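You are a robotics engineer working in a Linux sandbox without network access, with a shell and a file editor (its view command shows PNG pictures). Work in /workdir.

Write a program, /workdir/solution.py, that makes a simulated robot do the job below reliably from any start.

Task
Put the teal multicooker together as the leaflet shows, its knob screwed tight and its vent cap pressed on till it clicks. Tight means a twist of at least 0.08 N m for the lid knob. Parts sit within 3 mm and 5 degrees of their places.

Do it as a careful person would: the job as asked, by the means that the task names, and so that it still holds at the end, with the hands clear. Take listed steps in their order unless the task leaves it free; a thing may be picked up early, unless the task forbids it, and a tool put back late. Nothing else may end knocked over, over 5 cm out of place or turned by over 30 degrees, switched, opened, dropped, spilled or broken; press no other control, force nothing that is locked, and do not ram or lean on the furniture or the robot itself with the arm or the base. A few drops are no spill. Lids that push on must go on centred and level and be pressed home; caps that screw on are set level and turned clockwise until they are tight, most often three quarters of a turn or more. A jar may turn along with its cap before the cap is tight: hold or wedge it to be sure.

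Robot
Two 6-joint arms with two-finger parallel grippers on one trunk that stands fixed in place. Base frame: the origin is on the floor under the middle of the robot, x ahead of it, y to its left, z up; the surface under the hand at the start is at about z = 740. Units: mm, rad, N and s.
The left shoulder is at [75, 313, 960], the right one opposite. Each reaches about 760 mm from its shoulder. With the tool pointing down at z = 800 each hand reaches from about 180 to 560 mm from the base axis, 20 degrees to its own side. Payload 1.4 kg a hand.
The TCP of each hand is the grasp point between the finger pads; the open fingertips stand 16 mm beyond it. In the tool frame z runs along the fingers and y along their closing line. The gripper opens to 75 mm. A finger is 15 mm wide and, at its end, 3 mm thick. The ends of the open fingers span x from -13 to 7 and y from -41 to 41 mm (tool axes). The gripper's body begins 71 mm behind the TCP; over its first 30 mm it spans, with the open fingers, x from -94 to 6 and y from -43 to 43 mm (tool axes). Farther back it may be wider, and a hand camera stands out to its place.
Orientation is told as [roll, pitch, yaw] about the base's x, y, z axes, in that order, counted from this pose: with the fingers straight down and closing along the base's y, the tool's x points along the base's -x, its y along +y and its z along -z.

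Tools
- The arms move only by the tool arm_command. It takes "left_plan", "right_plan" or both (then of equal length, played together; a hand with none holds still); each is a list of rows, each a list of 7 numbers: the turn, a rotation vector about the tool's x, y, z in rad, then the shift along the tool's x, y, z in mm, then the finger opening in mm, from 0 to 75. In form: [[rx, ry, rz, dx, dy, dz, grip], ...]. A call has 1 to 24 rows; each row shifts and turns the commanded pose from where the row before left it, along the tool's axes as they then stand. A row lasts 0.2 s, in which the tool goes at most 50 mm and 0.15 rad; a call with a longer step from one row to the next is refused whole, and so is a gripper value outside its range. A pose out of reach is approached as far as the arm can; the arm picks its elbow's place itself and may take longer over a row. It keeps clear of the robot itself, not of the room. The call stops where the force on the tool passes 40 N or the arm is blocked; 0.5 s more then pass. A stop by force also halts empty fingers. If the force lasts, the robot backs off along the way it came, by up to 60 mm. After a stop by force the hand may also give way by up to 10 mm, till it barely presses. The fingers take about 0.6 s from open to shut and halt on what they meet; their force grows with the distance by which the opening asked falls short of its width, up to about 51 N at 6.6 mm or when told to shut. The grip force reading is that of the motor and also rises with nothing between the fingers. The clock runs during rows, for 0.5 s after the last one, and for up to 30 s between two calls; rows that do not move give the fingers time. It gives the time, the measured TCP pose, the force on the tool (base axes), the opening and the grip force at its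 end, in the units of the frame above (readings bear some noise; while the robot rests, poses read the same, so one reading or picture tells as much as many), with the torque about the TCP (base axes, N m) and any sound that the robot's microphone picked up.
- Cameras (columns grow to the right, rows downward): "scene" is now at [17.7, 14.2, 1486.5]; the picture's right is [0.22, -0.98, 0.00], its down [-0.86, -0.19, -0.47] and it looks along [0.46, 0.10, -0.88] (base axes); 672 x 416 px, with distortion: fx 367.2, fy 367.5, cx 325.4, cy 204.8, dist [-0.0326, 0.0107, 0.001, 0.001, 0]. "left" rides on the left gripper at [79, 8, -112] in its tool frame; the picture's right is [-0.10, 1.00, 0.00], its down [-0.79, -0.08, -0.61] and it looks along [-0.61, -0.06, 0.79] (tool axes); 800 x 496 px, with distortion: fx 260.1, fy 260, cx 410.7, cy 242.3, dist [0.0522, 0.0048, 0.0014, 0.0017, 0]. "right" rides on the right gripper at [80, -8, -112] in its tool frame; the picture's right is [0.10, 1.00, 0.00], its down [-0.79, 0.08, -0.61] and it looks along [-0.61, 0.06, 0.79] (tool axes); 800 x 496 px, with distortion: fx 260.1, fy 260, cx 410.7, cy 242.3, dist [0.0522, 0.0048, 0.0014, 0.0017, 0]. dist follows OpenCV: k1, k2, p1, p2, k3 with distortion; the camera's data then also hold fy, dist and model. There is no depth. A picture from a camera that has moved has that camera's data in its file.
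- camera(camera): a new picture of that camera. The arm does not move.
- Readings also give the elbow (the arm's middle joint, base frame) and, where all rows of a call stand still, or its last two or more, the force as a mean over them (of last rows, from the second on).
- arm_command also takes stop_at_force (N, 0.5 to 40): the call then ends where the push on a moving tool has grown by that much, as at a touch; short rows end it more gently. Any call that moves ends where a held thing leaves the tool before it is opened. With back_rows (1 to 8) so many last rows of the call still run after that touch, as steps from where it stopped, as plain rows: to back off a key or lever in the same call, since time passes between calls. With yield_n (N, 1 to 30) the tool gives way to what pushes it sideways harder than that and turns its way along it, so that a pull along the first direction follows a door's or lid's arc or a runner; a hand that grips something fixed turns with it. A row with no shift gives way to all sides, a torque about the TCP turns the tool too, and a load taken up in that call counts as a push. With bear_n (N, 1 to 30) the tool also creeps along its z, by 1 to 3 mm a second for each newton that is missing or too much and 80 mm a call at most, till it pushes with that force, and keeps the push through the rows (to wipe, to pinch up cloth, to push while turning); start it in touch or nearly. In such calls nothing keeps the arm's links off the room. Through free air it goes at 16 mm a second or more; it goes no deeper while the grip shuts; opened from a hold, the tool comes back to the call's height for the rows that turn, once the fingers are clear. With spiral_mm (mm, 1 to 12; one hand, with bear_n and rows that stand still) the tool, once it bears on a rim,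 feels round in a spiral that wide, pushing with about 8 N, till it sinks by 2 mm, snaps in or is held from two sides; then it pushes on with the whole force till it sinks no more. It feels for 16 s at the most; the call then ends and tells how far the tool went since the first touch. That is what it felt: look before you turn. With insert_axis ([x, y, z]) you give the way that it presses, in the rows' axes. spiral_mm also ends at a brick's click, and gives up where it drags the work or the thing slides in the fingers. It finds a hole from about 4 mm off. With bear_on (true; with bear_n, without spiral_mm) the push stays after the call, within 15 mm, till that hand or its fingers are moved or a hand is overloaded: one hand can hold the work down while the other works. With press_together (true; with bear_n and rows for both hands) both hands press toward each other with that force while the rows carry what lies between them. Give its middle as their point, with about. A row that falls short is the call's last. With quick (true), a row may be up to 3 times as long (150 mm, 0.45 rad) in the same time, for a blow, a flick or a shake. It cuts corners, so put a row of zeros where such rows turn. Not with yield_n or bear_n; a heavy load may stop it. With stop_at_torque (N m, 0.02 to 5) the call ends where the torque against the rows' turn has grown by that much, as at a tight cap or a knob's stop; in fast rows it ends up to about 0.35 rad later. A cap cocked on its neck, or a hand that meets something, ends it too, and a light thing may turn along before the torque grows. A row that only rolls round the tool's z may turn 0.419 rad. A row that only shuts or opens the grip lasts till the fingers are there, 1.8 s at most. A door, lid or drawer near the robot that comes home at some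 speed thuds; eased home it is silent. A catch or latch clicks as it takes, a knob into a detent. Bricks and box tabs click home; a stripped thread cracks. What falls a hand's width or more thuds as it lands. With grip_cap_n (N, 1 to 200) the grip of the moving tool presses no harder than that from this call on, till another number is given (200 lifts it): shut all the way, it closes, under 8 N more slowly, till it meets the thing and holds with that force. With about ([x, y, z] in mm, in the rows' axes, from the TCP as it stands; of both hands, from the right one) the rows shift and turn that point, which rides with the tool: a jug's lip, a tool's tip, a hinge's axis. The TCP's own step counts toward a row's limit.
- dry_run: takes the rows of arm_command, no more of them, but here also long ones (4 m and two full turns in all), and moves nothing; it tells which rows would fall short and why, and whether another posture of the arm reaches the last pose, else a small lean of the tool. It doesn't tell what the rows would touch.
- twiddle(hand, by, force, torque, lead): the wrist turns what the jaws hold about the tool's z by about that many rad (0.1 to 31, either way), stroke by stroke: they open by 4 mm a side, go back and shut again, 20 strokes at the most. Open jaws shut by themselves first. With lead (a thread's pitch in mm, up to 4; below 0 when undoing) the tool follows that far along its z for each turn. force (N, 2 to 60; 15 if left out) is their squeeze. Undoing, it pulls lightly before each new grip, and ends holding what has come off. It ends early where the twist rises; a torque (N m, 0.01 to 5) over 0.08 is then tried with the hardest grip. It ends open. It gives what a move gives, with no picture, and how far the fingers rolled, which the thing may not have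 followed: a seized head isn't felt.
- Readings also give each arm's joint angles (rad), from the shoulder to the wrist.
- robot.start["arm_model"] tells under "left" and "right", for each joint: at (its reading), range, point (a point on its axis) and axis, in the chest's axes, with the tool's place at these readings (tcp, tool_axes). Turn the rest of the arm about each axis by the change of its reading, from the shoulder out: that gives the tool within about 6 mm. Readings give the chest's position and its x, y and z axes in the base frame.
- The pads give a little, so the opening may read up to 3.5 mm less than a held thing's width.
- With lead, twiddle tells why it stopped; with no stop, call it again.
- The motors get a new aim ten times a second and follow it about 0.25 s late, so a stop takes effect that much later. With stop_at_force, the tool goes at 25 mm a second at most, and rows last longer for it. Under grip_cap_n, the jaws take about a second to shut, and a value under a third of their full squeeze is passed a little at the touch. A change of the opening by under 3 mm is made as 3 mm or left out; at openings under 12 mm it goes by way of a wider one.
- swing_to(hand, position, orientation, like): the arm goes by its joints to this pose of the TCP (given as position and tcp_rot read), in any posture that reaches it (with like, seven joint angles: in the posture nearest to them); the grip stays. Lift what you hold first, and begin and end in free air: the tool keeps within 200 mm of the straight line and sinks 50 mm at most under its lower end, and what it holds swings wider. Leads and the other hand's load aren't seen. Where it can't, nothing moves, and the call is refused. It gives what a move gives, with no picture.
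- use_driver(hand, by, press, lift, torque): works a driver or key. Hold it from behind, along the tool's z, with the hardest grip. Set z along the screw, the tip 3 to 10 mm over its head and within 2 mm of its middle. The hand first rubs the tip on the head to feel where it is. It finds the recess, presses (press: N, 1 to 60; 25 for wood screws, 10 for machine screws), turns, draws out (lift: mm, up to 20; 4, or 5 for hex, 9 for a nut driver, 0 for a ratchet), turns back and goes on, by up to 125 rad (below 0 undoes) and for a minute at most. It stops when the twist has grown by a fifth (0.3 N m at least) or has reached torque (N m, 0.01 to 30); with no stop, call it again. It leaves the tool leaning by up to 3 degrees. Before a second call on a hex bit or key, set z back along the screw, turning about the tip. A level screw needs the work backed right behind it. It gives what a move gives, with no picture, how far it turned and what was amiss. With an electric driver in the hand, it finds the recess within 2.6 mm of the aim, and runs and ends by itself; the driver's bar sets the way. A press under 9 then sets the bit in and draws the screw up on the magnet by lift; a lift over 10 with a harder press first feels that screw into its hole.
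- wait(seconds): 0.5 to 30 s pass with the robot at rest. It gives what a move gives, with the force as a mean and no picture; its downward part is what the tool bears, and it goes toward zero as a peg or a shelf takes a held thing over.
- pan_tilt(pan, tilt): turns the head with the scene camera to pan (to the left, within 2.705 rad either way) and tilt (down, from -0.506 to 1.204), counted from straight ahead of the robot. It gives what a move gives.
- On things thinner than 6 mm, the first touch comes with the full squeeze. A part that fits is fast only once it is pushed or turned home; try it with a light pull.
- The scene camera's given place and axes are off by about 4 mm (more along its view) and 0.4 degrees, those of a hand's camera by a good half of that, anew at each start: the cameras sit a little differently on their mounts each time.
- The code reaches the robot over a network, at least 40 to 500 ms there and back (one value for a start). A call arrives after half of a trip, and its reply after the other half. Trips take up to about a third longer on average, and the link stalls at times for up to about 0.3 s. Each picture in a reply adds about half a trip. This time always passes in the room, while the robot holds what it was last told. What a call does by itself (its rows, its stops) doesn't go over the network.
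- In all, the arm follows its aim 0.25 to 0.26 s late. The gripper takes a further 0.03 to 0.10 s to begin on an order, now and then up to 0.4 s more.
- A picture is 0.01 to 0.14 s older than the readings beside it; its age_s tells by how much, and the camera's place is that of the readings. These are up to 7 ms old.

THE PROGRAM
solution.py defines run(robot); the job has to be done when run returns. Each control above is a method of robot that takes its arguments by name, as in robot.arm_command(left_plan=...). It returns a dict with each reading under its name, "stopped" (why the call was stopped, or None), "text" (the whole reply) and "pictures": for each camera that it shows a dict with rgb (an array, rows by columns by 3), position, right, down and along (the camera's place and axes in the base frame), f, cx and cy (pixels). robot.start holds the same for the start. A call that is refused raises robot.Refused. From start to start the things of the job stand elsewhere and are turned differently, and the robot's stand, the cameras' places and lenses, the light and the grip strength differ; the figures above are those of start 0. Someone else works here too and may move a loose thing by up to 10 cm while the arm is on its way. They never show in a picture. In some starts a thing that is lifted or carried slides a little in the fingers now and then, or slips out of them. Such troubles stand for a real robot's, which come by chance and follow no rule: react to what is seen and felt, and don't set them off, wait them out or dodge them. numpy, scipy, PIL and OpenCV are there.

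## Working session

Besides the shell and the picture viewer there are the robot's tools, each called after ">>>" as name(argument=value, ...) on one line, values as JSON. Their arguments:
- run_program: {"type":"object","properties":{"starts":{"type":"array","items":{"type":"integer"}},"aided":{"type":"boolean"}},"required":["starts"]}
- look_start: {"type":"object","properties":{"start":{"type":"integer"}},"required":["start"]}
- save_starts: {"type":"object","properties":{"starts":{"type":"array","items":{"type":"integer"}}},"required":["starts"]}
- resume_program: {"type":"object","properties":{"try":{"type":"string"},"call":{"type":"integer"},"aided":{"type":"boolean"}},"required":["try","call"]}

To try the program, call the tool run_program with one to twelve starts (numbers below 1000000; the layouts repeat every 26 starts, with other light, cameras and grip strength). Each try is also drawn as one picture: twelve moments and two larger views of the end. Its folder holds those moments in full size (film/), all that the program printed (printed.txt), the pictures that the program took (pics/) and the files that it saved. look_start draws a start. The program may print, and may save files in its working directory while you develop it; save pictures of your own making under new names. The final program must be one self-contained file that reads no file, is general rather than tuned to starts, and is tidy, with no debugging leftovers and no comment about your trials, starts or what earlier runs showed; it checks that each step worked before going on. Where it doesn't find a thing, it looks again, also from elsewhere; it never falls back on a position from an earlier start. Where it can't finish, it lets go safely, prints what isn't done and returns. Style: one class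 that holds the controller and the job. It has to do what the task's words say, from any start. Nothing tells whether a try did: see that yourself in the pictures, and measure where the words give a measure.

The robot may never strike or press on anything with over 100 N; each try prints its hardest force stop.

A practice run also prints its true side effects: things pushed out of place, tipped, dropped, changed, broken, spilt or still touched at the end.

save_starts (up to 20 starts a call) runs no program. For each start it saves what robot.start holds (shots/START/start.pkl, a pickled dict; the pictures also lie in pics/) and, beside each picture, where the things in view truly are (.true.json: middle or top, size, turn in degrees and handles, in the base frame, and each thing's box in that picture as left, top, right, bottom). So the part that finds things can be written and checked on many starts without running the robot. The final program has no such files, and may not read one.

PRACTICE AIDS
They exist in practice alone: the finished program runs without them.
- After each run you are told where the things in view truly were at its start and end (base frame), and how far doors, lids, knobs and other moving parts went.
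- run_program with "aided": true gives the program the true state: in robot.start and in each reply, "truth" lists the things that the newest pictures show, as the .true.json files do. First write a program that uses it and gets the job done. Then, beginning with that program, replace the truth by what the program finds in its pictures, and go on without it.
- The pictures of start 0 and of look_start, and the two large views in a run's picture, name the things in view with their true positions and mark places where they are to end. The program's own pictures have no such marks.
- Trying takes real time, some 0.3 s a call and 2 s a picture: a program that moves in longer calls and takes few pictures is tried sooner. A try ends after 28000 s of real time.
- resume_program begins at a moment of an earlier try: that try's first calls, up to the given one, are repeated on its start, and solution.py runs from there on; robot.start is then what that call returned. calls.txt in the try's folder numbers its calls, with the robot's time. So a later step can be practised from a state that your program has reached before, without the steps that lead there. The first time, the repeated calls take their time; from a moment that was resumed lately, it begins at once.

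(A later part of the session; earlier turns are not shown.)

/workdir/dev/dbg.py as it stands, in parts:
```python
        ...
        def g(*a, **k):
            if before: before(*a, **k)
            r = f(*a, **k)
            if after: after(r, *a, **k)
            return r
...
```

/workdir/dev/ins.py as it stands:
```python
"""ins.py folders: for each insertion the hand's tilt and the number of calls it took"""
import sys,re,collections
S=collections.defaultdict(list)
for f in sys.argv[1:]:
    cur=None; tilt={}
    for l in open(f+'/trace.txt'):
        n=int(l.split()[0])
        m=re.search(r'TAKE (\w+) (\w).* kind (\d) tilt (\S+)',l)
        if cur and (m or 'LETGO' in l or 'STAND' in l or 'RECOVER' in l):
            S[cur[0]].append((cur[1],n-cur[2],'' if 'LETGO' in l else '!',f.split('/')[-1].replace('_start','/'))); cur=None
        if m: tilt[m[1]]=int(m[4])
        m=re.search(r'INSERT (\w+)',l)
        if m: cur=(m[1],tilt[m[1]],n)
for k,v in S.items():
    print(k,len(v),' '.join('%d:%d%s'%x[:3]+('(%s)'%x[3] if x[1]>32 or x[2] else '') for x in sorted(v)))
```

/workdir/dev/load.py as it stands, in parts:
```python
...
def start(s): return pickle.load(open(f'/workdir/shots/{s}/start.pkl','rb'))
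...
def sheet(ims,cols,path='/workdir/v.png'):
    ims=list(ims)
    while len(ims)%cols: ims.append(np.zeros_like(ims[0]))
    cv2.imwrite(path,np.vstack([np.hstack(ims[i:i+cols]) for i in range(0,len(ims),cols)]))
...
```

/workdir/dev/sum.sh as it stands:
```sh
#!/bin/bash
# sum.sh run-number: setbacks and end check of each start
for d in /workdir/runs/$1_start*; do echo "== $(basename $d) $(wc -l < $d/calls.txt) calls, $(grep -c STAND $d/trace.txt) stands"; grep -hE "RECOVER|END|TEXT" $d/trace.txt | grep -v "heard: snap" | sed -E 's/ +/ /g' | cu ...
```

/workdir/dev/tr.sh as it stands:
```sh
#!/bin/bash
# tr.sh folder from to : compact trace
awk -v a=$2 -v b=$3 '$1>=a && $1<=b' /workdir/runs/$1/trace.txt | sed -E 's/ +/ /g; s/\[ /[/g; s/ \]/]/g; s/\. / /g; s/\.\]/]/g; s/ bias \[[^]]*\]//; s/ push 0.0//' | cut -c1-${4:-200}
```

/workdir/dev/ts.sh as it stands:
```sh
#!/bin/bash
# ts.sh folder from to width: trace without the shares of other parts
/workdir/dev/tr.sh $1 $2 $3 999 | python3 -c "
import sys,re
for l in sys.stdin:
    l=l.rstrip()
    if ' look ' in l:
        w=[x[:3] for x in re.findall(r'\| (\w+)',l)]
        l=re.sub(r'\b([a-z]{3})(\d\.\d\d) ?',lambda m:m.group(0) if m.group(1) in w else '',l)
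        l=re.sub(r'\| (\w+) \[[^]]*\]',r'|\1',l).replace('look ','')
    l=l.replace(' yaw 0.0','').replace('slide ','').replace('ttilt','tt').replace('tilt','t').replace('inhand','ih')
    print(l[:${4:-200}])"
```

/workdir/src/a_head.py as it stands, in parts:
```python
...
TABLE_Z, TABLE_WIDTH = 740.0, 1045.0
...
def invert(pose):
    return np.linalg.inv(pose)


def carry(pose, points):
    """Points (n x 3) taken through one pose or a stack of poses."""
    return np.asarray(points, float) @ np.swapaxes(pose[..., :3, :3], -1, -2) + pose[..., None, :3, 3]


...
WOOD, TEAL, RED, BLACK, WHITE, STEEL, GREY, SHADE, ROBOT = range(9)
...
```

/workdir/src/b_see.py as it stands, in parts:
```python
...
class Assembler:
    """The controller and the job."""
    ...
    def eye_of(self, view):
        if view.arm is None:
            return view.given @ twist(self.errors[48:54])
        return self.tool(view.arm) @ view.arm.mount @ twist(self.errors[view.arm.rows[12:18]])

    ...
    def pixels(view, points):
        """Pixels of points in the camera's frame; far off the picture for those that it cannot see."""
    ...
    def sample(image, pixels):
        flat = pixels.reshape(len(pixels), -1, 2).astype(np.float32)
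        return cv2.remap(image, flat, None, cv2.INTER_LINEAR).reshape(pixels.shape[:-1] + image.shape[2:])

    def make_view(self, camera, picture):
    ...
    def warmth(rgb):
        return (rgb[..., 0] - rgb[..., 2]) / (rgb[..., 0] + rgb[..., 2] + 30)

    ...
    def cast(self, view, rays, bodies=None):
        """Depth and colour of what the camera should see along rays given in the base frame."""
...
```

>>> run_program(starts=[25,29,31,32,36,17,15,27], aided=true)

```text
start 25: the program ran to its end; ended at 322 s after 80 calls; force stops 0; side effects: none; picture: runs/028_start25/film.png
truly, at the start (base frame, mm): mini multicooker middle [431.0, 85.0, 792.0], turned -100.0 degrees; inner pot middle [380.0, 308.0, 782.0], turned -89.0 degrees; steam rack middle [550.0, -175.0, 765.0], turned 94.0 degrees; steamer basket middle [558.0, 436.0, 763.0], turned 81.0 degrees; steel lid middle [334.0, -167.0, 763.0], turned -170.0 degrees; drip cup middle [433.0, 442.0, 766.0], turned -173.0 degrees; rice paddle middle [504.0, 317.0, 807.0], turned -48.0 degrees; vent cap middle [563.0, 170.0, 749.0], turned -2.0 degrees; lid knob middle [553.0, -273.0, 755.0], turned 87.0 degrees; rice cooker cord middle [604.0, 738.0, 922.0]
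truly, at the end (base frame, mm): mini multicooker middle [431.0, 85.0, 792.0], turned -100.0 degrees; inner pot middle [380.0, 308.0, 782.0], turned -89.0 degrees; steam rack middle [550.0, -175.0, 765.0], turned 94.0 degrees; steamer basket middle [558.0, 436.0, 763.0], turned 81.0 degrees; steel lid middle [334.0, -167.0, 763.0], turned -170.0 degrees; drip cup middle [433.0, 442.0, 766.0], turned -173.0 degrees; rice paddle middle [504.0, 317.0, 807.0], turned -48.0 degrees; vent cap middle [563.0, 170.0, 749.0], turned -2.0 degrees; lid knob middle [553.0, -273.0, 755.0], turned 87.0 degrees
Setback: the left arm was stopped on its way.
Setback: the left arm was stopped on its way.
Setback: the left arm was stopped on its way.
Setback: the left arm was stopped on its way.
Setback: the left arm was stopped on its way.
Setback: the left arm was stopped on its way.
Setback: the left arm was stopped on its way.
Not done: standing the cooker within reach, putting the pot in its place, putting the rack in its place, putting the basket in its place, putting the lid in its place, putting the cap in its place, pressing the cap on, putting the knob in its place, screwing the knob tight, setting the lid straight, putting the cup in its place, putting the paddle in its place, checking the whole.

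start 29: the program ran to its end; ended at 865 s after 526 calls; force stops 0; side effects: none; picture: runs/028_start29/film.png
truly, at the start (base frame, mm): mini multicooker middle [525.0, 34.0, 792.0], turned -7.0 degrees; inner pot middle [431.0, 326.0, 782.0], turned 97.0 degrees; steam rack middle [618.0, -186.0, 765.0], turned -41.0 degrees; steamer basket middle [614.0, 289.0, 763.0], turned -124.0 degrees; steel lid middle [441.0, -186.0, 763.0], turned 176.0 degrees; drip cup middle [376.0, 202.0, 766.0], turned 64.0 degrees; rice paddle middle [471.0, 470.0, 807.0], turned 150.0 degrees; vent cap middle [579.0, -347.0, 749.0], turned 103.0 degrees; lid knob middle [523.0, -334.0, 755.0], turned -32.0 degrees
truly, at the end (base frame, mm): mini multicooker middle [420.0, 46.0, 792.0], turned 75.0 degrees; inner pot middle [417.0, 46.0, 822.0], turned 31.0 degrees; steamer basket middle [417.0, 46.0, 870.0], turned 165.0 degrees; steel lid middle [418.0, 47.0, 909.0], turned 75.0 degrees; drip cup middle [390.0, -54.0, 801.0], turned 76.0 degrees; rice paddle middle [445.0, 146.0, 842.0], turned 74.0 degrees; vent cap middle [430.0, 88.0, 913.0], turned 134.0 degrees; lid knob middle [418.0, 47.0, 935.0], turned 15.0 degrees
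The multicooker is together.

start 31: the program ran to its end; ended at 1024 s after 516 calls; force stops 0; side effects: none; picture: runs/028_start31/film.png
truly, at the start (base frame, mm): mini multicooker middle [441.0, -10.0, 792.0], turned 174.0 degrees; inner pot middle [325.0, 348.0, 782.0], turned -74.0 degrees; steam rack middle [532.0, -295.0, 765.0], turned -105.0 degrees; steamer basket middle [520.0, 246.0, 763.0], turned -103.0 degrees; steel lid middle [346.0, -301.0, 763.0], turned -42.0 degrees; drip cup middle [396.0, 189.0, 766.0], turned 121.0 degrees; rice paddle middle [498.0, 371.0, 807.0], turned 46.0 degrees; vent cap middle [554.0, -431.0, 749.0], turned -113.0 degrees; lid knob middle [444.0, -441.0, 755.0], turned 52.0 degrees; rice cooker cord middle [604.0, 638.0, 922.0]
truly, at the end (base frame, mm): mini multicooker middle [338.0, 43.0, 792.0], turned 119.0 degrees; inner pot middle [335.0, 41.0, 822.0], turned 177.0 degrees; steamer basket middle [335.0, 42.0, 870.0], turned -167.0 degrees; steel lid middle [336.0, 43.0, 909.0], turned 119.0 degrees; drip cup middle [387.0, -49.0, 801.0], turned -149.0 degrees; rice paddle middle [285.0, 133.0, 842.0], turned 119.0 degrees; vent cap middle [315.0, 80.0, 913.0], turned -56.0 degrees; lid knob middle [336.0, 43.0, 935.0], turned 111.0 degrees
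The multicooker is together.

start 32: the program ran to its end; ended at 976 s after 735 calls; force stops 0; side effects: none; picture: runs/028_start32/film.png
truly, at the start (base frame, mm): mini multicooker middle [396.0, 50.0, 792.0], turned -58.0 degrees; inner pot middle [310.0, 351.0, 782.0], turned -176.0 degrees; steam rack middle [538.0, -189.0, 765.0], turned -101.0 degrees; steamer basket middle [557.0, 305.0, 763.0], turned 92.0 degrees; steel lid middle [410.0, -375.0, 763.0], turned -128.0 degrees; drip cup middle [428.0, 472.0, 766.0], turned -67.0 degrees; rice paddle middle [613.0, 99.0, 807.0], turned 126.0 degrees; vent cap middle [432.0, -159.0, 749.0], turned 140.0 degrees; lid knob middle [590.0, -329.0, 755.0], turned 128.0 degrees; rice cooker cord middle [604.0, 688.0, 922.0]
truly, at the end (base frame, mm): mini multicooker middle [396.0, 50.0, 792.0], turned -58.0 degrees; inner pot middle [397.0, 52.0, 822.0], turned 58.0 degrees; steamer basket middle [398.0, 52.0, 870.0], turned 25.0 degrees; steel lid middle [398.0, 51.0, 909.0], turned -57.0 degrees; drip cup middle [343.0, 139.0, 801.0], turned -147.0 degrees; rice paddle middle [453.0, -36.0, 842.0], turned 122.0 degrees; vent cap middle [421.0, 14.0, 913.0], turned 159.0 degrees; lid knob middle [398.0, 51.0, 935.0], turned 176.0 degrees
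Setback: the rack isn't where it was.
Setback: the left hand is held up.
Setback: the paddle didn't go in.
The multicooker is together.

start 36: the program ran to its end; ended at 993 s after 637 calls; force stops 0; side effects: none; picture: runs/028_start36/film.png
truly, at the start (base frame, mm): mini multicooker middle [569.0, 118.0, 792.0], turned -85.0 degrees; inner pot middle [366.0, 197.0, 782.0], turned -123.0 degrees; steam rack middle [594.0, -102.0, 765.0], turned -83.0 degrees; steamer basket middle [531.0, 399.0, 763.0], turned -71.0 degrees; steel lid middle [386.0, -114.0, 763.0], turned -97.0 degrees; drip cup middle [680.0, 502.0, 766.0], turned 133.0 degrees; rice paddle middle [419.0, 526.0, 807.0], turned -137.0 degrees; vent cap middle [516.0, -199.0, 749.0], turned 85.0 degrees; lid knob middle [479.0, -252.0, 755.0], turned 64.0 degrees
truly, at the end (base frame, mm): mini multicooker middle [480.0, 81.0, 792.0], turned 74.0 degrees; inner pot middle [477.0, 82.0, 822.0], turned -111.0 degrees; steamer basket middle [477.0, 82.0, 870.0], turned -121.0 degrees; steel lid middle [478.0, 81.0, 909.0], turned 75.0 degrees; drip cup middle [450.0, -18.0, 801.0], turned 76.0 degrees; rice paddle middle [507.0, 181.0, 842.0], turned 73.0 degrees; vent cap middle [489.0, 122.0, 913.0], turned 102.0 degrees; lid knob middle [478.0, 81.0, 935.0], turned 94.0 degrees
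Setback: the right arm was stopped on its way.
Setback: the right arm was stopped on its way.
The multicooker is together.

start 17: the program ran to its end; ended at 805 s after 484 calls; force stops 0; side effects: none; picture: runs/028_start17/film.png
truly, at the start (base frame, mm): mini multicooker middle [438.0, 77.0, 792.0], turned 136.0 degrees; inner pot middle [367.0, 316.0, 782.0], turned -91.0 degrees; steam rack middle [538.0, -172.0, 765.0], turned -88.0 degrees; steamer basket middle [549.0, 347.0, 763.0], turned -125.0 degrees; steel lid middle [369.0, -274.0, 763.0], turned -167.0 degrees; drip cup middle [350.0, 515.0, 766.0], turned 151.0 degrees; rice paddle middle [286.0, 446.0, 807.0], turned -67.0 degrees; vent cap middle [410.0, -106.0, 749.0], turned -83.0 degrees; lid knob middle [509.0, -348.0, 755.0], turned -112.0 degrees; rice cooker cord middle [604.0, 738.0, 922.0]
truly, at the end (base frame, mm): mini multicooker middle [326.0, 40.0, 792.0], turned -105.0 degrees; inner pot middle [327.0, 38.0, 822.0], turned -122.0 degrees; steamer basket middle [328.0, 39.0, 870.0], turned 162.0 degrees; steel lid middle [328.0, 39.0, 909.0], turned -106.0 degrees; drip cup middle [355.0, 140.0, 801.0], turned -17.0 degrees; rice paddle middle [303.0, -62.0, 842.0], turned -106.0 degrees; vent cap middle [316.0, -3.0, 913.0], turned -35.0 degrees; lid knob middle [328.0, 39.0, 935.0], turned -51.0 degrees
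The multicooker is together.

start 15: the program ran to its end; ended at 820 s after 500 calls; force stops 0; side effects: none; picture: runs/028_start15/film.png
truly, at the start (base frame, mm): mini multicooker middle [365.0, 81.0, 792.0], turned 29.0 degrees; inner pot middle [331.0, 441.0, 782.0], turned -14.0 degrees; steam rack middle [424.0, -164.0, 765.0], turned -91.0 degrees; steamer basket middle [549.0, 300.0, 763.0], turned -88.0 degrees; steel lid middle [431.0, -337.0, 763.0], turned 107.0 degrees; drip cup middle [456.0, 418.0, 766.0], turned -44.0 degrees; rice paddle middle [549.0, 419.0, 807.0], turned 67.0 degrees; vent cap middle [563.0, -297.0, 749.0], turned 6.0 degrees; lid knob middle [560.0, -13.0, 755.0], turned 78.0 degrees; rice cooker plug middle [524.0, 720.0, 963.0], turned 90.0 degrees
truly, at the end (base frame, mm): mini multicooker middle [348.0, 105.0, 792.0], turned -76.0 degrees; inner pot middle [349.0, 105.0, 822.0], turned -94.0 degrees; steamer basket middle [350.0, 105.0, 870.0], turned -113.0 degrees; steel lid middle [351.0, 105.0, 909.0], turned -76.0 degrees; drip cup middle [325.0, 207.0, 801.0], turned -165.0 degrees; rice paddle middle [377.0, 5.0, 842.0], turned 104.0 degrees; vent cap middle [361.0, 63.0, 913.0], turned 69.0 degrees; lid knob middle [351.0, 105.0, 935.0], turned 107.0 degrees
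Setback: the cup isn't where it was.
The multicooker is together.

start 27: the program ran to its end; ended at 955 s after 612 calls; force stops 0; side effects: none; picture: runs/028_start27/film.png
truly, at the start (base frame, mm): mini multicooker middle [500.0, 149.0, 792.0], turned 4.0 degrees; inner pot middle [425.0, 359.0, 782.0], turned -77.0 degrees; steam rack middle [635.0, -114.0, 765.0], turned -106.0 degrees; steamer basket middle [619.0, 361.0, 763.0], turned -35.0 degrees; steel lid middle [461.0, -156.0, 763.0], turned -16.0 degrees; drip cup middle [375.0, 493.0, 766.0], turned -80.0 degrees; rice paddle middle [442.0, 542.0, 807.0], turned 55.0 degrees; vent cap middle [680.0, 2.0, 749.0], turned 158.0 degrees; lid knob middle [514.0, -348.0, 755.0], turned -16.0 degrees
truly, at the end (base frame, mm): mini multicooker middle [456.0, 200.0, 792.0], turned 5.0 degrees; inner pot middle [454.0, 202.0, 822.0], turned -100.0 degrees; steamer basket middle [455.0, 202.0, 870.0], turned -25.0 degrees; steel lid middle [455.0, 202.0, 909.0], turned 5.0 degrees; drip cup middle [353.0, 193.0, 801.0], turned -86.0 degrees; rice paddle middle [559.0, 213.0, 842.0], turned 6.0 degrees; vent cap middle [498.0, 206.0, 913.0], turned -169.0 degrees; lid knob middle [455.0, 202.0, 935.0], turned 35.0 degrees
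Setback: the cooker isn't where it was.
Setback: the pot isn't where it was.
Setback: the paddle isn't where it was.
The multicooker is together.
```

```bash
cd /workdir; dev/sum.sh 028 150 6; python3 dev/events.py runs/028_*; head -40 runs/028_start25/trace.txt | cut -c1-200
```

```text
== 028_start15 500 calls, 1 stands
414 RECOVER Setback: the cup isn't where it was.
500 END pot[1.5 +0] rac[1.5 +1] bas[0.7 +0] lid[0.8 +0 y+0] cap[0.8 +0] kno[0.8 +0] cup[0.6 +0 y+1] pad[1.4 +0 y+0]
== 028_start17 484 calls, 1 stands
484 END pot[2.0 +0] rac[1.5 +1] bas[0.5 +0] lid[0.5 +0 y+0] cap[1.5 +0] kno[0.5 +0] cup[0.4 +0 y-2] pad[1.7 +0 y-1]
== 028_start25 80 calls, 0 stands
 12 TEXT None ['left hand out of reach, approached as far as the arm can: row 18 (row 18: joint 4 at its end (1 is at the shoulder); short by 10.0 mm 
 12 RECOVER Setback: the left arm was stopped on its way.
 13 TEXT None ['left hand out of reach, approached as far as the arm can: row 1 (row 1: joint 4 at its end (1 is at the shoulder); short by 7.0 mm and
 23 TEXT None ['left hand out of reach, approached as far as the arm can: row 20 (row 20: joint 4 at its end (1 is at the shoulder); short by 11.0 mm 
 23 RECOVER Setback: the left arm was stopped on its way.
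 24 TEXT None ['left hand out of reach, approached as far as the arm can: row 1 (row 1: joint 4 at its end (1 is at the shoulder); short by 6.0 mm and
Not done: standing the cooker within reach, putting the pot in its place, putting the rack in its pl
== 028_start27 612 calls, 3 stands
 6 RECOVER Setback: the cooker isn't where it was.
 15 RECOVER Setback: the pot isn't where it was.
507 RECOVER Setback: the paddle isn't where it was.
612 END pot[1.8 +0] rac[2.5 +1] bas[0.9 +0] lid[0.9 +0 y+0] cap[0.8 +0] kno[0.9 +0] cup[0.9 +0 y-1] pad[1.5 +0 y+1]
== 028_start29 526 calls, 2 stands
526 END pot[0.9 +0] rac[1.6 +1] bas[0.9 +0] lid[0.5 +0 y+0] cap[1.3 +0] kno[0.5 +0] cup[0.7 +0 y+1] pad[1.2 +0 y-1]
== 028_start31 516 calls, 2 stands
516 END pot[1.1 +0] rac[2.8 +1] bas[0.8 +0] lid[1.2 +0 y+0] cap[0.5 +0] kno[1.2 +0] cup[0.8 +0 y+1] pad[0.5 +0 y+0]
== 028_start32 735 calls, 1 stands
 41 RECOVER Setback: the rack isn't where it was.
530 RECOVER Setback: the left hand is held up.
678 RECOVER Setback: the paddle didn't go in.
735 END pot[1.3 +0] rac[2.1 +1] bas[0.7 +0] lid[0.3 +0 y+0] cap[0.8 +0] kno[0.3 +0] cup[0.5 +0 y+1] pad[0.9 +0 y+0]
== 028_start36 637 calls, 2 stands
 20 TEXT None ['right hand out of reach, approached as far as the arm can: row 12 (row 12: joint 4 at its end (1 is at the shoulder); short by 13.0 mm
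 20 RECOVER Setback: the right arm was stopped on its way.
 21 TEXT None ['right hand out of reach, approached as far as the arm can: row 1 (row 1: joint 4 at its end (1 is at the shoulder); short by 6.0 mm an
 39 TEXT None ['right hand out of reach, approached as far as the arm can: row 11 (row 11: joint 4 at its end (1 is at the shoulder); short by 8.0 mm 
 39 RECOVER Setback: the right arm was stopped on its way.
 40 TEXT None ['right hand out of reach, approached as far as the arm can: row 1 (row 1: joint 4 at its end (1 is at the shoulder); short by 6.0 mm an
028_start15 412-413:cup[-5 67  0]
028_start17 
028_start25 
028_start27 4-5:cooker[-43  50   0] 30:pot[-3  0  2  0 -1  0]
028_start29 167:lid[2 0 4 0 0 1]
028_start31 
028_start32 39-40:rack[ 9 25  0] 40-41:rack[ 6 18  0] 41-42:rack[12 33  0] 628-629:knob[ 3 -4  1] 629-630:knob[-3  4 -1] 467:paddle[ 3 -3 -2  2  1  1] 478:paddle[ 2  0 -1  0  1  0]
028_start36 63:cooker[-12  -2  -2   2   0  -9] 68:cooker[ 6  1  4 -1  3  0] 97:pot[ 1  1  2 -1  0  0]
  4 look scene  
  4 TABLE {'front': np.float64(172.5), 'right': np.float64(-800.0), 'left': np.float64(222.5)}
  4 FOUND scene knob [ 557.7 -267.9  740. ] up yaw 0 share 0.99 [553.0, -273.0, 755.0]
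  5   travel right [ -0.    8.5 165.8 139.9 155.8  -0. ] bias [ 3.2  6.2 -4.8  1.8 -1.7  1.5]
  6 look right kno0.95 
  6 FOUND right lid [ 332.4 -170.5  740. ] up yaw 0 share 0.72 [334.0, -167.0, 763.0]
  6 FOUND right cup [ 212.5 -373.5  740. ] up yaw 2 share 0.66 [433.0, 442.0, 766.0]
  7   travel right [ 79.    7.9 166.6 138.2 156.2  -1.6] bias [ 6.7  3.  -5.8  3.6 -2.   0.8]
  8 look right lid0.85 kno0.99 
  8 FOUND right rack [ 550.8 -167.7  740. ] up yaw -0 share 0.89 [550.0, -175.0, 765.0]
  8 FOUND right cooker [428.1  88.6 740. ] up yaw -99 share 0.82 [431.0, 85.0, 792.0]
  9   travel right [ -0.4  61.3  94.7 154.6 155.7  -5.2] bias [  3.2  12.5 -19.1  27.6  -0.1   1.2]
 10 look right coo0.74 rac0.94 kno0.99 
 10 FOUND right cap [561.2 171.5 740. ] up yaw -0 share 0.84 [563.0, 170.0, 749.0]
 12   TEXT None ['left hand out of reach, approached as far as the arm can: row 18 (row 18: joint 4 at its end (1 is at the shoulder); short by 10.0 mm and 0.052 rad)']
 12 RECOVER Setback: the left arm was stopped on its way.
 13   TEXT None ['left hand out of reach, approached as far as the arm can: row 1 (row 1: joint 4 at its end (1 is at the shoulder); short by 7.0 mm and 0.0 rad)']
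 15 look scene coo0.88 lid0.83 rac0.98 cup0.19 kno1.00 cap0.92 
 15 FORGET cup
 15 ONSEAT scene cup None False
 16   travel right [ -1.9   5.7 168.6 136.1 156.1  -7.9] bias [-0.3  5.1 -2.8  5.9 -0.5 -3.6]
 17 look right coo0.79 lid0.80 rac0.90 kno0.99 
 17 ONSEAT right cup None False
 18   travel right [ 80.1   5.2 169.3 135.6 155.9  -4.4] bias [ 1.4 -0.7  1.5 -0.6 -2.  -3. ]
 19 look right coo0.78 lid0.83 rac0.90 kno0.99 
 19 ONSEAT right cup None False
 20   travel right [ -1.   61.5  94.5 154.4 155.8  -7.1] bias [ -2.1  10.  -14.4  21.6   1.3  -2.2]
 21 look right coo0.71 rac0.95 kno0.99 
 21 ONSEAT right cup None False
 23   TEXT None ['left hand out of reach, approached as far as the arm can: row 20 (row 20: joint 4 at its end (1 is at the shoulder); short by 11.0 mm and 0.052 rad)']
 23 RECOVER Setback: the left arm was stopped on its way.
 24   TEXT None ['left hand out of reach, approached as far as the arm can: row 1 (row 1: joint 4 at its end (1 is at the shoulder); short by 6.0 mm and 0.0 rad)']
 26 look scene coo0.88 lid0.81 rac0.98 kno1.00 cap0.92 
 26 ONSEAT scene cup None False
 27   travel right [ -2.1   5.7 168.7 135.9 156.1  -8.2] bias [-1.2  3.7 -2.9  5.8  1.6 -0.1]
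 28 look right coo0.78 lid0.79 rac0.93 kno0.99 
 28 ONSEAT right cup None False
 29   travel right [ 79.9   5.1 169.3 135.6 156.1  -4.8] bias [ 2.8 -4.   0.3  3.5 -0.4 -0.4]
 30 look right coo0.77 lid0.87 rac0.92 kno0.99 
 30 ONSEAT right cup None False
```

View /workdir/runs/028_start25/film.png

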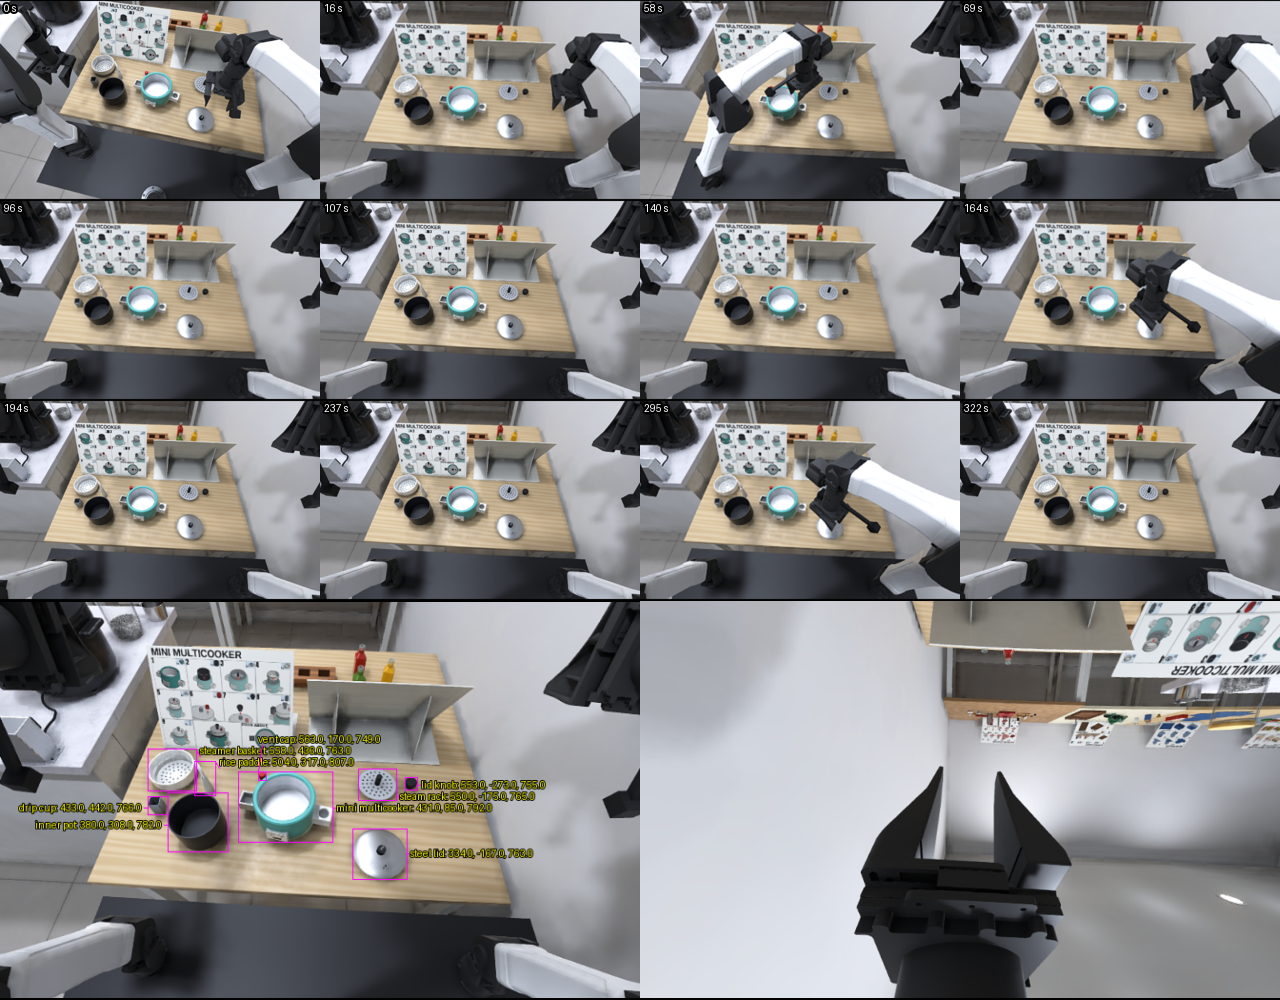

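>>> save_starts(starts=[100,101,102,103,104,105,106,107,108,109,110,111,112,113,114,115,116,117,118,119])

```text
shots/100: start.pkl, pics/000_scene.true.json, pics/000_right.true.json, pics/000_left.true.json
shots/101: start.pkl, pics/000_scene.true.json, pics/000_right.true.json, pics/000_left.true.json
shots/102: start.pkl, pics/000_scene.true.json, pics/000_right.true.json, pics/000_left.true.json
shots/103: start.pkl, pics/000_scene.true.json, pics/000_right.true.json, pics/000_left.true.json
shots/104: start.pkl, pics/000_scene.true.json, pics/000_right.true.json, pics/000_left.true.json
shots/105: start.pkl, pics/000_scene.true.json, pics/000_right.true.json, pics/000_left.true.json
shots/106: start.pkl, pics/000_scene.true.json, pics/000_right.true.json, pics/000_left.true.json
shots/107: start.pkl, pics/000_scene.true.json, pics/000_right.true.json, pics/000_left.true.json
shots/108: start.pkl, pics/000_scene.true.json, pics/000_right.true.json, pics/000_left.true.json
shots/109: start.pkl, pics/000_scene.true.json, pics/000_right.true.json, pics/000_left.true.json
shots/110: start.pkl, pics/000_scene.true.json, pics/000_right.true.json, pics/000_left.true.json
shots/111: start.pkl, pics/000_scene.true.json, pics/000_right.true.json, pics/000_left.true.json
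shots/112: start.pkl, pics/000_scene.true.json, pics/000_right.true.json, pics/000_left.true.json
shots/113: start.pkl, pics/000_scene.true.json, pics/000_right.true.json, pics/000_left.true.json
shots/114: start.pkl, pics/000_scene.true.json, pics/000_right.true.json, pics/000_left.true.json
shots/115: start.pkl, pics/000_scene.true.json, pics/000_right.true.json, pics/000_left.true.json
shots/116: start.pkl, pics/000_scene.true.json, pics/000_right.true.json, pics/000_left.true.json
shots/117: start.pkl, pics/000_scene.true.json, pics/000_right.true.json, pics/000_left.true.json
shots/118: start.pkl, pics/000_scene.true.json, pics/000_right.true.json, pics/000_left.true.json
shots/119: start.pkl, pics/000_scene.true.json, pics/000_right.true.json, pics/000_left.true.json
```

>>> save_starts(starts=[120,121,122,123,124,125,126,127,128,129,130,131,132,133,134,135,136,137,138,139])

```text
shots/120: start.pkl, pics/000_scene.true.json, pics/000_right.true.json, pics/000_left.true.json
shots/121: start.pkl, pics/000_scene.true.json, pics/000_right.true.json, pics/000_left.true.json
shots/122: start.pkl, pics/000_scene.true.json, pics/000_right.true.json, pics/000_left.true.json
shots/123: start.pkl, pics/000_scene.true.json, pics/000_right.true.json, pics/000_left.true.json
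shots/124: start.pkl, pics/000_scene.true.json, pics/000_right.true.json, pics/000_left.true.json
shots/125: start.pkl, pics/000_scene.true.json, pics/000_right.true.json, pics/000_left.true.json
shots/126: start.pkl, pics/000_scene.true.json, pics/000_right.true.json, pics/000_left.true.json
shots/127: start.pkl, pics/000_scene.true.json, pics/000_right.true.json, pics/000_left.true.json
shots/128: start.pkl, pics/000_scene.true.json, pics/000_right.true.json, pics/000_left.true.json
shots/129: start.pkl, pics/000_scene.true.json, pics/000_right.true.json, pics/000_left.true.json
shots/130: start.pkl, pics/000_scene.true.json, pics/000_right.true.json, pics/000_left.true.json
shots/131: start.pkl, pics/000_scene.true.json, pics/000_right.true.json, pics/000_left.true.json
shots/132: start.pkl, pics/000_scene.true.json, pics/000_right.true.json, pics/000_left.true.json
shots/133: start.pkl, pics/000_scene.true.json, pics/000_right.true.json, pics/000_left.true.json
shots/134: start.pkl, pics/000_scene.true.json, pics/000_right.true.json, pics/000_left.true.json
shots/135: start.pkl, pics/000_scene.true.json, pics/000_right.true.json, pics/000_left.true.json
shots/136: start.pkl, pics/000_scene.true.json, pics/000_right.true.json, pics/000_left.true.json
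shots/137: start.pkl, pics/000_scene.true.json, pics/000_right.true.json, pics/000_left.true.json
shots/138: start.pkl, pics/000_scene.true.json, pics/000_right.true.json, pics/000_left.true.json
shots/139: start.pkl, pics/000_scene.true.json, pics/000_right.true.json, pics/000_left.true.json
```

>>> save_starts(starts=[140,141,142,143,144,145,146,147,148,149,150,151,152,153,154,155,156,157,158,159])

```text
shots/140: start.pkl, pics/000_scene.true.json, pics/000_right.true.json, pics/000_left.true.json
shots/141: start.pkl, pics/000_scene.true.json, pics/000_right.true.json, pics/000_left.true.json
shots/142: start.pkl, pics/000_scene.true.json, pics/000_right.true.json, pics/000_left.true.json
shots/143: start.pkl, pics/000_scene.true.json, pics/000_right.true.json, pics/000_left.true.json
shots/144: start.pkl, pics/000_scene.true.json, pics/000_right.true.json, pics/000_left.true.json
shots/145: start.pkl, pics/000_scene.true.json, pics/000_right.true.json, pics/000_left.true.json
shots/146: start.pkl, pics/000_scene.true.json, pics/000_right.true.json, pics/000_left.true.json
shots/147: start.pkl, pics/000_scene.true.json, pics/000_right.true.json, pics/000_left.true.json
shots/148: start.pkl, pics/000_scene.true.json, pics/000_right.true.json, pics/000_left.true.json
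shots/149: start.pkl, pics/000_scene.true.json, pics/000_right.true.json, pics/000_left.true.json
shots/150: start.pkl, pics/000_scene.true.json, pics/000_right.true.json, pics/000_left.true.json
shots/151: start.pkl, pics/000_scene.true.json, pics/000_right.true.json, pics/000_left.true.json
shots/152: start.pkl, pics/000_scene.true.json, pics/000_right.true.json, pics/000_left.true.json
shots/153: start.pkl, pics/000_scene.true.json, pics/000_right.true.json, pics/000_left.true.json
shots/154: start.pkl, pics/000_scene.true.json, pics/000_right.true.json, pics/000_left.true.json
shots/155: start.pkl, pics/000_scene.true.json, pics/000_right.true.json, pics/000_left.true.json
shots/156: start.pkl, pics/000_scene.true.json, pics/000_right.true.json, pics/000_left.true.json
shots/157: start.pkl, pics/000_scene.true.json, pics/000_right.true.json, pics/000_left.true.json
shots/158: start.pkl, pics/000_scene.true.json, pics/000_right.true.json, pics/000_left.true.json
shots/159: start.pkl, pics/000_scene.true.json, pics/000_right.true.json, pics/000_left.true.json
```

```bash
cd /workdir; cat > dev/t26.py <<'E'
"""colour of the table in each start's pictures"""
exec(open('/workdir/dev/load.py').read())
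S=sorted(int(s) for s in os.listdir('/workdir/shots') if s.isdigit()); R=[]
for s in S:
    st=start(s); A=Assembler(SimpleNamespace(start=st)); row=[]
    for cam in ('scene','left','right'):
        v=A.make_view(cam,st['pictures'][cam]); rgb=st['pictures'][cam]['rgb'].astype(np.float32)
        spots=np.array(list(itertools.product(np.arange(335,700,15),np.arange(-385,450,15),[TABLE_Z]))); eye=A.eye_of(v); px=A.pixels(v,carry(invert(eye),spots))
        bare=(A.sample(v.open,px)>0.9)&(A.cast(v,spots-eye[:3,3])[1]==WOOD); c=A.sample(rgb,px)[bare]; w=A.warmth(c)
        row+=[len(c),*np.percentile(w,[25,50,75,90]),np.median(c[np.abs(w-np.percentile(w,75))<0.035].mean(1))]
    R.append([s]+row)
R=np.array(R); np.set_printoptions(precision=2,suppress=True)
for k,cam in enumerate(('scene','left','right')):
    X=R[:,[0,*range(1+6*k,7+6*k)]]; o=np.argsort(X[:,4]); print(cam); print(X[o[[0,1,2,3,4,5,len(o)//2,-2,-1]]]); print('light',np.percentile(X[:,6],[0,10,50,90,100]))
E
python3 dev/t26.py
```

```text
scene
[[  25.   1053.     -0.05    0.07    0.1     0.11  173.73]
 [ 111.   1027.     -0.05    0.06    0.11    0.12  139.33]
 [ 105.   1020.     -0.05    0.09    0.11    0.13  129.79]
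 [ 154.    834.     -0.04    0.09    0.12    0.13  169.87]
 [   6.   1060.     -0.03    0.1     0.13    0.14  177.05]
 [ 130.    766.     -0.01    0.11    0.13    0.14  172.46]
 [ 140.   1043.      0.01    0.16    0.18    0.19  171.14]
 [ 151.    534.      0.13    0.22    0.24    0.25  152.61]
 [ 143.    429.      0.07    0.22    0.24    0.26  120.82]]
light [110.1  136.65 152.66 175.28 195.33]
left
[[ 139.    974.     -0.08   -0.03    0.09    0.12  147.8 ]
 [  25.    955.     -0.09   -0.04    0.1     0.12  107.94]
 [ 111.    950.     -0.09   -0.03    0.1     0.13  168.04]
 [ 154.    952.     -0.08   -0.02    0.11    0.12  132.06]
 [  17.    965.     -0.07   -0.01    0.12    0.14  178.53]
 [   9.   1074.     -0.05   -0.01    0.12    0.14  145.63]
 [ 153.    938.     -0.02    0.07    0.18    0.2   186.81]
 [ 118.    914.      0.05    0.1     0.24    0.26  165.99]
 [ 143.   1011.      0.05    0.21    0.25    0.27  137.31]]
light [107.94 138.56 161.11 186.62 226.29]
right
[[ 119.    866.      0.      0.      0.05    0.12  247.79]
 [ 109.   1106.     -0.11   -0.06    0.05    0.07  159.76]
 [ 142.   1016.     -0.06    0.07    0.1     0.12  151.69]
 [ 148.   1113.     -0.06    0.07    0.1     0.12  178.43]
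 [ 124.   1081.     -0.07    0.02    0.1     0.12  176.29]
 [ 138.   1012.     -0.      0.11    0.13    0.14  148.21]
 [ 113.   1076.      0.01    0.11    0.18    0.2   167.69]
 [ 118.    920.      0.16    0.23    0.25    0.27  174.41]
 [ 143.    931.      0.1     0.23    0.26    0.27  137.82]]
light [108.13 137.67 160.91 186.05 247.79]
```

```bash
cd /workdir; python3 - <<'E'
exec(open('/workdir/dev/load.py').read())
sheet([cv2.resize(cv2.imread('/workdir/shots/%d/pics/000_%s.png'%k),(560,347),interpolation=cv2.INTER_AREA) for k in ((119,'right'),(119,'left'),(119,'scene'),(109,'right'),(105,'scene'),(143,'scene'))],3)
# sharpness / noise / clipping over all saved starts
S=sorted(int(s) for s in os.listdir('/workdir/shots') if s.isdigit()); R=[]
for s in S:
    for c in ('scene','left','right'):
        im=cv2.imread('/workdir/shots/%d/pics/000_%s.png'%(s,c)).astype(np.float32); g=im.mean(2)
        R.append((s,c,(im.max(2)>253).mean(),np.median(np.abs(g-cv2.GaussianBlur(g,(0,0),1.5))),np.percentile(np.abs(cv2.Laplacian(cv2.GaussianBlur(g,(0,0),.7),-1)),99.5)/g.mean(),g.mean()))
for k,n in ((2,'clip'),(3,'noise'),(4,'sharp'),(5,'mean')):
    o=sorted(R,key=lambda r:r[k]); print(n,[(r[0],r[1][0],round(float(r[k]),2)) for r in o[:4]+[o[len(o)//2]]+o[-6:]])
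E
```

```text
clip [(3, 's', 0.0), (3, 'l', 0.0), (4, 'l', 0.0), (5, 'r', 0.0), (139, 'l', 0.01), (104, 'l', 0.15), (124, 'l', 0.17), (150, 'r', 0.2), (127, 'l', 0.22), (119, 'l', 0.22), (119, 'r', 0.59)]
noise [(119, 'r', 0.51), (154, 'l', 0.6), (158, 'l', 0.64), (118, 'l', 0.65), (103, 'l', 1.12), (150, 's', 2.03), (139, 's', 2.07), (142, 's', 2.08), (108, 's', 2.1), (127, 's', 2.13), (136, 's', 2.22)]
sharp [(148, 'r', 0.15), (25, 'r', 0.16), (154, 'l', 0.17), (144, 'l', 0.17), (140, 's', 0.35), (10, 's', 0.53), (104, 's', 0.54), (23, 's', 0.55), (148, 's', 0.55), (16, 's', 0.55), (5, 's', 0.56)]
mean [(25, 'l', 79.77), (122, 's', 84.1), (11, 'r', 92.34), (102, 'r', 94.36), (15, 'l', 124.05), (137, 'r', 158.75), (104, 'l', 161.4), (6, 'r', 163.86), (155, 'r', 164.2), (127, 'l', 168.48), (119, 'r', 197.93)]
```

View /workdir/v.png

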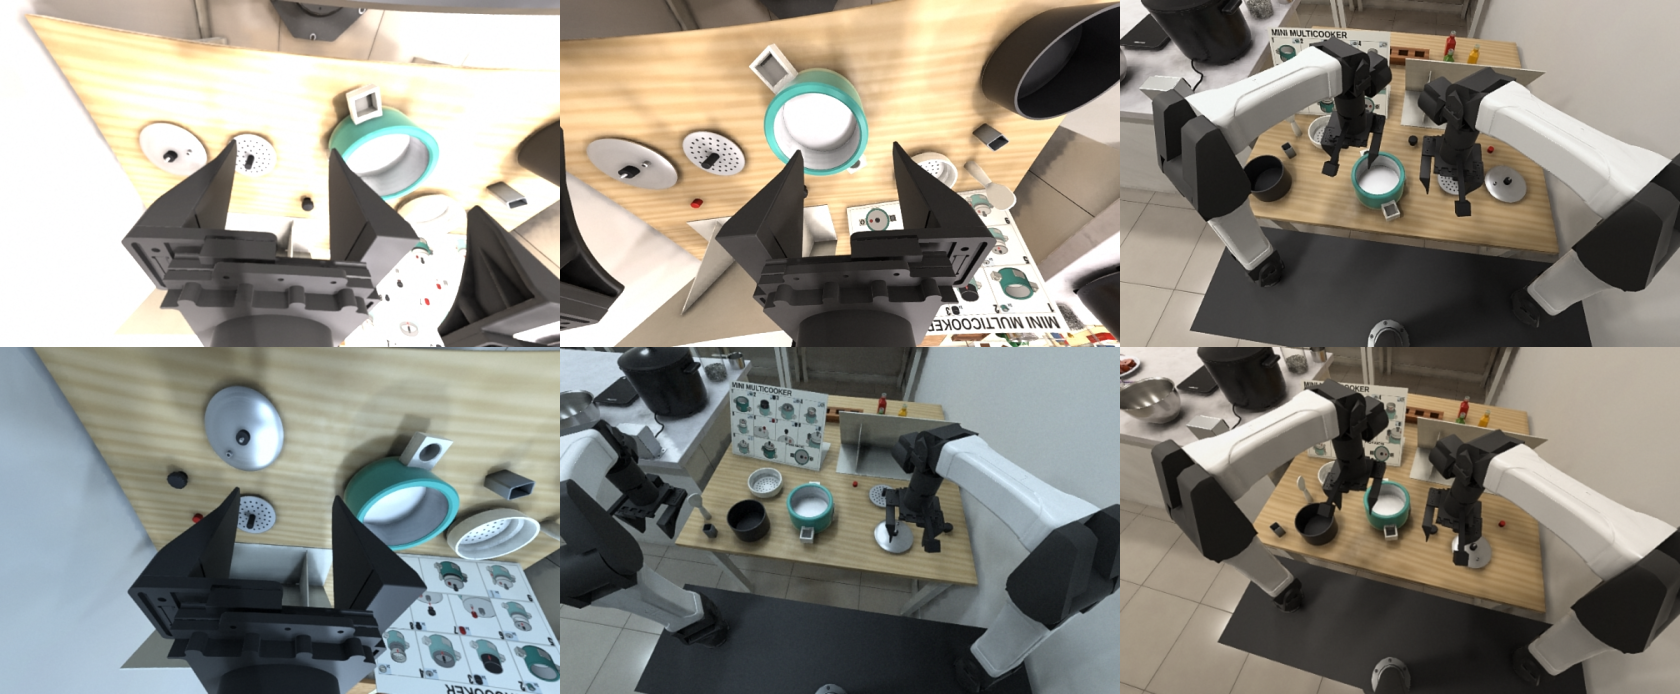

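```bash
cd /workdir; grep -h "CENTRED" runs/028_start{31,27,32,17,29,36,15}/trace.txt | cut -c1-100; python3 dev/ins.py runs/028_*; dev/ts.sh 028_start27 4 32 200 | grep -v " miss "; dev/ts.sh 028_start27 500 520 200 | grep -v " miss "
```

```text
110 CENTRED rack True [-1.7  0.2] true [-2.8  0.2] [-0.8  0.2]
397 CENTRED lid False [-3.3 -0.8] true [-2.8 -1.8] [-0.8 -0.8]
415 CENTRED lid True [0.3 0.4] true [0.2 1.2] [-0.8 -0.8]
515 CENTRED lid True [1.4 0.5] true [0.2 1.2] [-0.8 -0.8]
101 CENTRED rack True [2.  0.1] true [ 0.2 -2.5] [-0.8 -1.5]
425 CENTRED lid False [-1.6 -1.9] true [-1.8 -2.5] [-1.8 -0.5]
439 CENTRED lid True [ 0.4 -1. ] true [-0.8 -0.5] [-1.8 -0.5]
611 CENTRED lid True [-0.4 -0.5] true [-0.8 -0.5] [-1.8 -0.5]
 87 CENTRED rack True [-1.  0.] true [-2.1 -0.3] [-1.1 -0.3]
389 CENTRED lid False [ 0.7 -0.4] true [0.9 0.7] [-1.1  0.7]
411 CENTRED lid True [-0.1  1. ] true [-0.1  1.7] [-1.1  0.7]
718 CENTRED lid False [-0.2  2.6] true [-1.1  1.7] [-1.1  0.7]
734 CENTRED lid True [ 0.9 -0.5] true [-0.1 -0.3] [-1.1  0.7]
105 CENTRED rack True [-0.9 -0.1] true [-0.4 -0.4] [-0.4  0.6]
393 CENTRED lid False [-2.9  0.1] true [-3.4 -1.4] [-1.4 -0.4]
408 CENTRED lid True [-0.4 -0.3] true [-0.4 -0.4] [-1.4 -1.4]
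483 CENTRED lid True [0.5 0.3] true [-0.4 -0.4] [-1.4 -1.4]
113 CENTRED rack True [-0.8  0.3] true [-1.6  0.4] [-0.6 -0.6]
420 CENTRED lid False [-1.5 -1.6] true [-2.6 -2.6] [-0.6 -0.6]
434 CENTRED lid True [1.3 0. ] true [0.4 0.4] [-0.6 -0.6]
525 CENTRED lid True [ 1.3 -0.2] true [0.4 0.4] [-0.6 -0.6]
155 CENTRED rack True [-1.1  1.3] true [-1.6  1.3] [-0.6  1.3]
513 CENTRED lid False [-2.4  1.2] true [-2.6  1.3] [-0.6  0.3]
527 CENTRED lid True [ 0.6 -1.4] true [ 0.4 -0.7] [-0.6  0.3]
636 CENTRED lid True [ 0.8 -1.7] true [ 0.4 -0.7] [-0.6  0.3]
100 CENTRED rack True [-1.4  0.2] true [-1.4  0.4] [-1.4  0.4]
395 CENTRED lid False [-2.9 -0.7] true [-2.4 -1.6] [-1.4 -0.6]
410 CENTRED lid True [ 0.8 -0.7] true [ 0.6 -0.6] [-1.4 -0.6]
499 CENTRED lid True [ 1.1 -0.1] true [ 0.6 -0.6] [-1.4 -0.6]
pot 7 8:15 8:16 8:17 8:17 8:23 16:21 24:25
rack 7 24:18 24:18 24:19 24:21 24:22 32:16 46:21
basket 7 16:12 16:13 16:14 16:14 16:15 16:17 24:16
lid 7 -8:16 16:11 16:12 24:12 24:16 24:16 32:16
cap 7 16:11 16:15 24:12 24:12 32:15 40:31 51:14
knob 7 16:10 24:14 24:15 32:12 32:14 40:24 51:19
cup 7 32:12 40:12 40:13 40:15 40:20 46:13 46:18
paddle 9 -32:23 -32:68!(028/32) -32:133!(028/32) 8:13 8:18 16:15 16:17 24:17 32:13
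 4 scene
 4 TABLE {'front': np.float64(310.0), 'right': np.float64(-427.5), 'left': np.float64(620.0)}
 4 FOUND scene pot [431.4 367.8 740] up yaw 0 share 0.95 [425.0, 359.0, 782.0]
 4 FOUND scene rack [639.5 -113 740] up yaw -0 share 0.98 [635.0, -114.0, 765.0]
 4 FOUND scene lid [461.2 -153.2 740] up yaw -3 share 0.87 [461.0, -156.0, 763.0]
 4 FOUND scene basket [622.3 365.1 740] up yaw 0 share 0.83 [619.0, 361.0, 763.0]
 4 FOUND scene cooker [502.2 153.2 740] up yaw 3 share 0.84 [500.0, 149.0, 792.0]
 4 FOUND scene knob [516.7 -347.9 740] up yaw -0 share 1.00 [514.0, -348.0, 755.0]
 4 FOUND scene cup [378.7 503.2 740] up yaw 10 share 0.99 [375.0, 493.0, 766.0]
 4 FOUND scene cap [685.2 5.4 740] up yaw -0 share 0.84 [680.0, 2.0, 749.0]
 4 FOUND scene paddle [447 553.9 740] up yaw 134 share 0.61 [442.0, 542.0, 807.0]
 4 TAKE cooker left cost 19.1 heading 30 kind 1 t 8 spot [415 170] yaw 300 t 38
 5 travel left [17.9 59.2 138.2 106.5 150.5 75.3]
 6 left coo0.39 |cooker ERR [44.1 -50.5 1.4] tt 0 dyaw -2
 6 FORGET cooker
 6 RECOVER Setback: the cooker isn't where it was.
 9 scene 
 9 FOUND scene cooker [457.1 206.5 740] up yaw 5 share 0.77 [456.0, 200.0, 792.0]
 10 scene 
 10 TAKE pot left cost 1.7 heading 30 kind 1 t 8 spot None yaw 345 t 79
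 11 travel left [-37.3 38.8 178 82.4 163.2 17.8]
 12 left pot0.55 |pot ERR [1 8 0.5] tt 0
 15 left pot0.52 |pot ERR [0.4 7.6 0.5] tt 0
 15 FORGET pot
 15 RECOVER Setback: the pot isn't where it was.
 18 scene 
 18 FOUND scene pot [424.8 366.5 740] up yaw 0 share 0.95 [425.0, 359.0, 782.0]
 18 TAKE pot left cost 2.4 heading 30 kind 1 t 24 spot None yaw 330 t 82
 19 travel left [-34.9 21.6 206.6 47.6 159 20.9]
 20 left pot0.67 |pot ERR [-0.8 7.4 0.5] tt 0
 22 left pot0.59 |pot ERR [-1.2 7.1 0.5] tt 0
 24 left pot0.55 |pot ERR [-1.1 7.1 0.5] tt 0
 25 fingers 0 3.4
 26 left pot0.59 |pot ih [27.7 -65.2 77.7] [0.7 0.1 -0.4] ERR [-4.7 5.9 0.1] tt 1
 28 left pot0.47 |pot ih [27.7 -65.2 77.7] [0.7 0.1 -0.4] ERR [-4 5.4 0.7] tt 1
 28 INSERT pot
 29 travel left [7.2 26.7 167.5 82.3 157.4 19.8]
 30 left coo0.85 pot0.58 |pot off [6.2 3 89.4] t 1.4 ih [24.9 -65.5 79.7] [0.7 -0.8 -0.3] ERR [1.7 4.3 0.4] tt 1 |cooker ERR [-1.5 4.9 2.4] tt 0 dyaw -5
 32 left coo0.64 pot0.61 |pot off [0.2 1 74.5] t 0.4 ih [24.8 -65.8 80.1] [0.7 -0.8 -0.2] ERR [3 3.1 -0.5] tt 0 |cooker ERR [-1.1 4.8 2.4] tt 0 dyaw -6
501 left pad0.70 |paddle ERR [-3.6 6.5 0.1] tt 0 dyaw 1
503 scene 
503 TAKE paddle left cost 10.9 heading 270 kind 0 t 46 spot None yaw 0 t 153
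504 travel left [-20 8.8 216.1 11.6 160.6 7.1]
505 left pad0.60 |paddle ERR [-3.7 7.1 0.1] tt 0 dyaw 1
507 left pad0.54 |paddle ERR [-3.7 7.1 0.1] tt 0 dyaw 1
507 FORGET paddle
507 RECOVER Setback: the paddle isn't where it was.
510 scene 
510 FOUND scene paddle [458.3 386.5 740] up yaw 105 share 0.88 [463.0, 378.0, 807.0]
510 TAKE paddle left cost 12.8 heading 270 kind 0 t 46 spot None yaw 0 t 154
511 travel left [-20.4 8.7 216.1 11.8 160.2 7.4]
512 left pad0.82 |paddle ERR [-4.7 8.4 0.1] tt 0 dyaw 1
515 left pad0.57 |paddle ERR [-4.9 8.5 0.1] tt 0 dyaw 1
517 left pad0.56 |paddle ERR [-4.8 8.5 0.1] tt 0 dyaw 1
520 fingers 0 3.1
```

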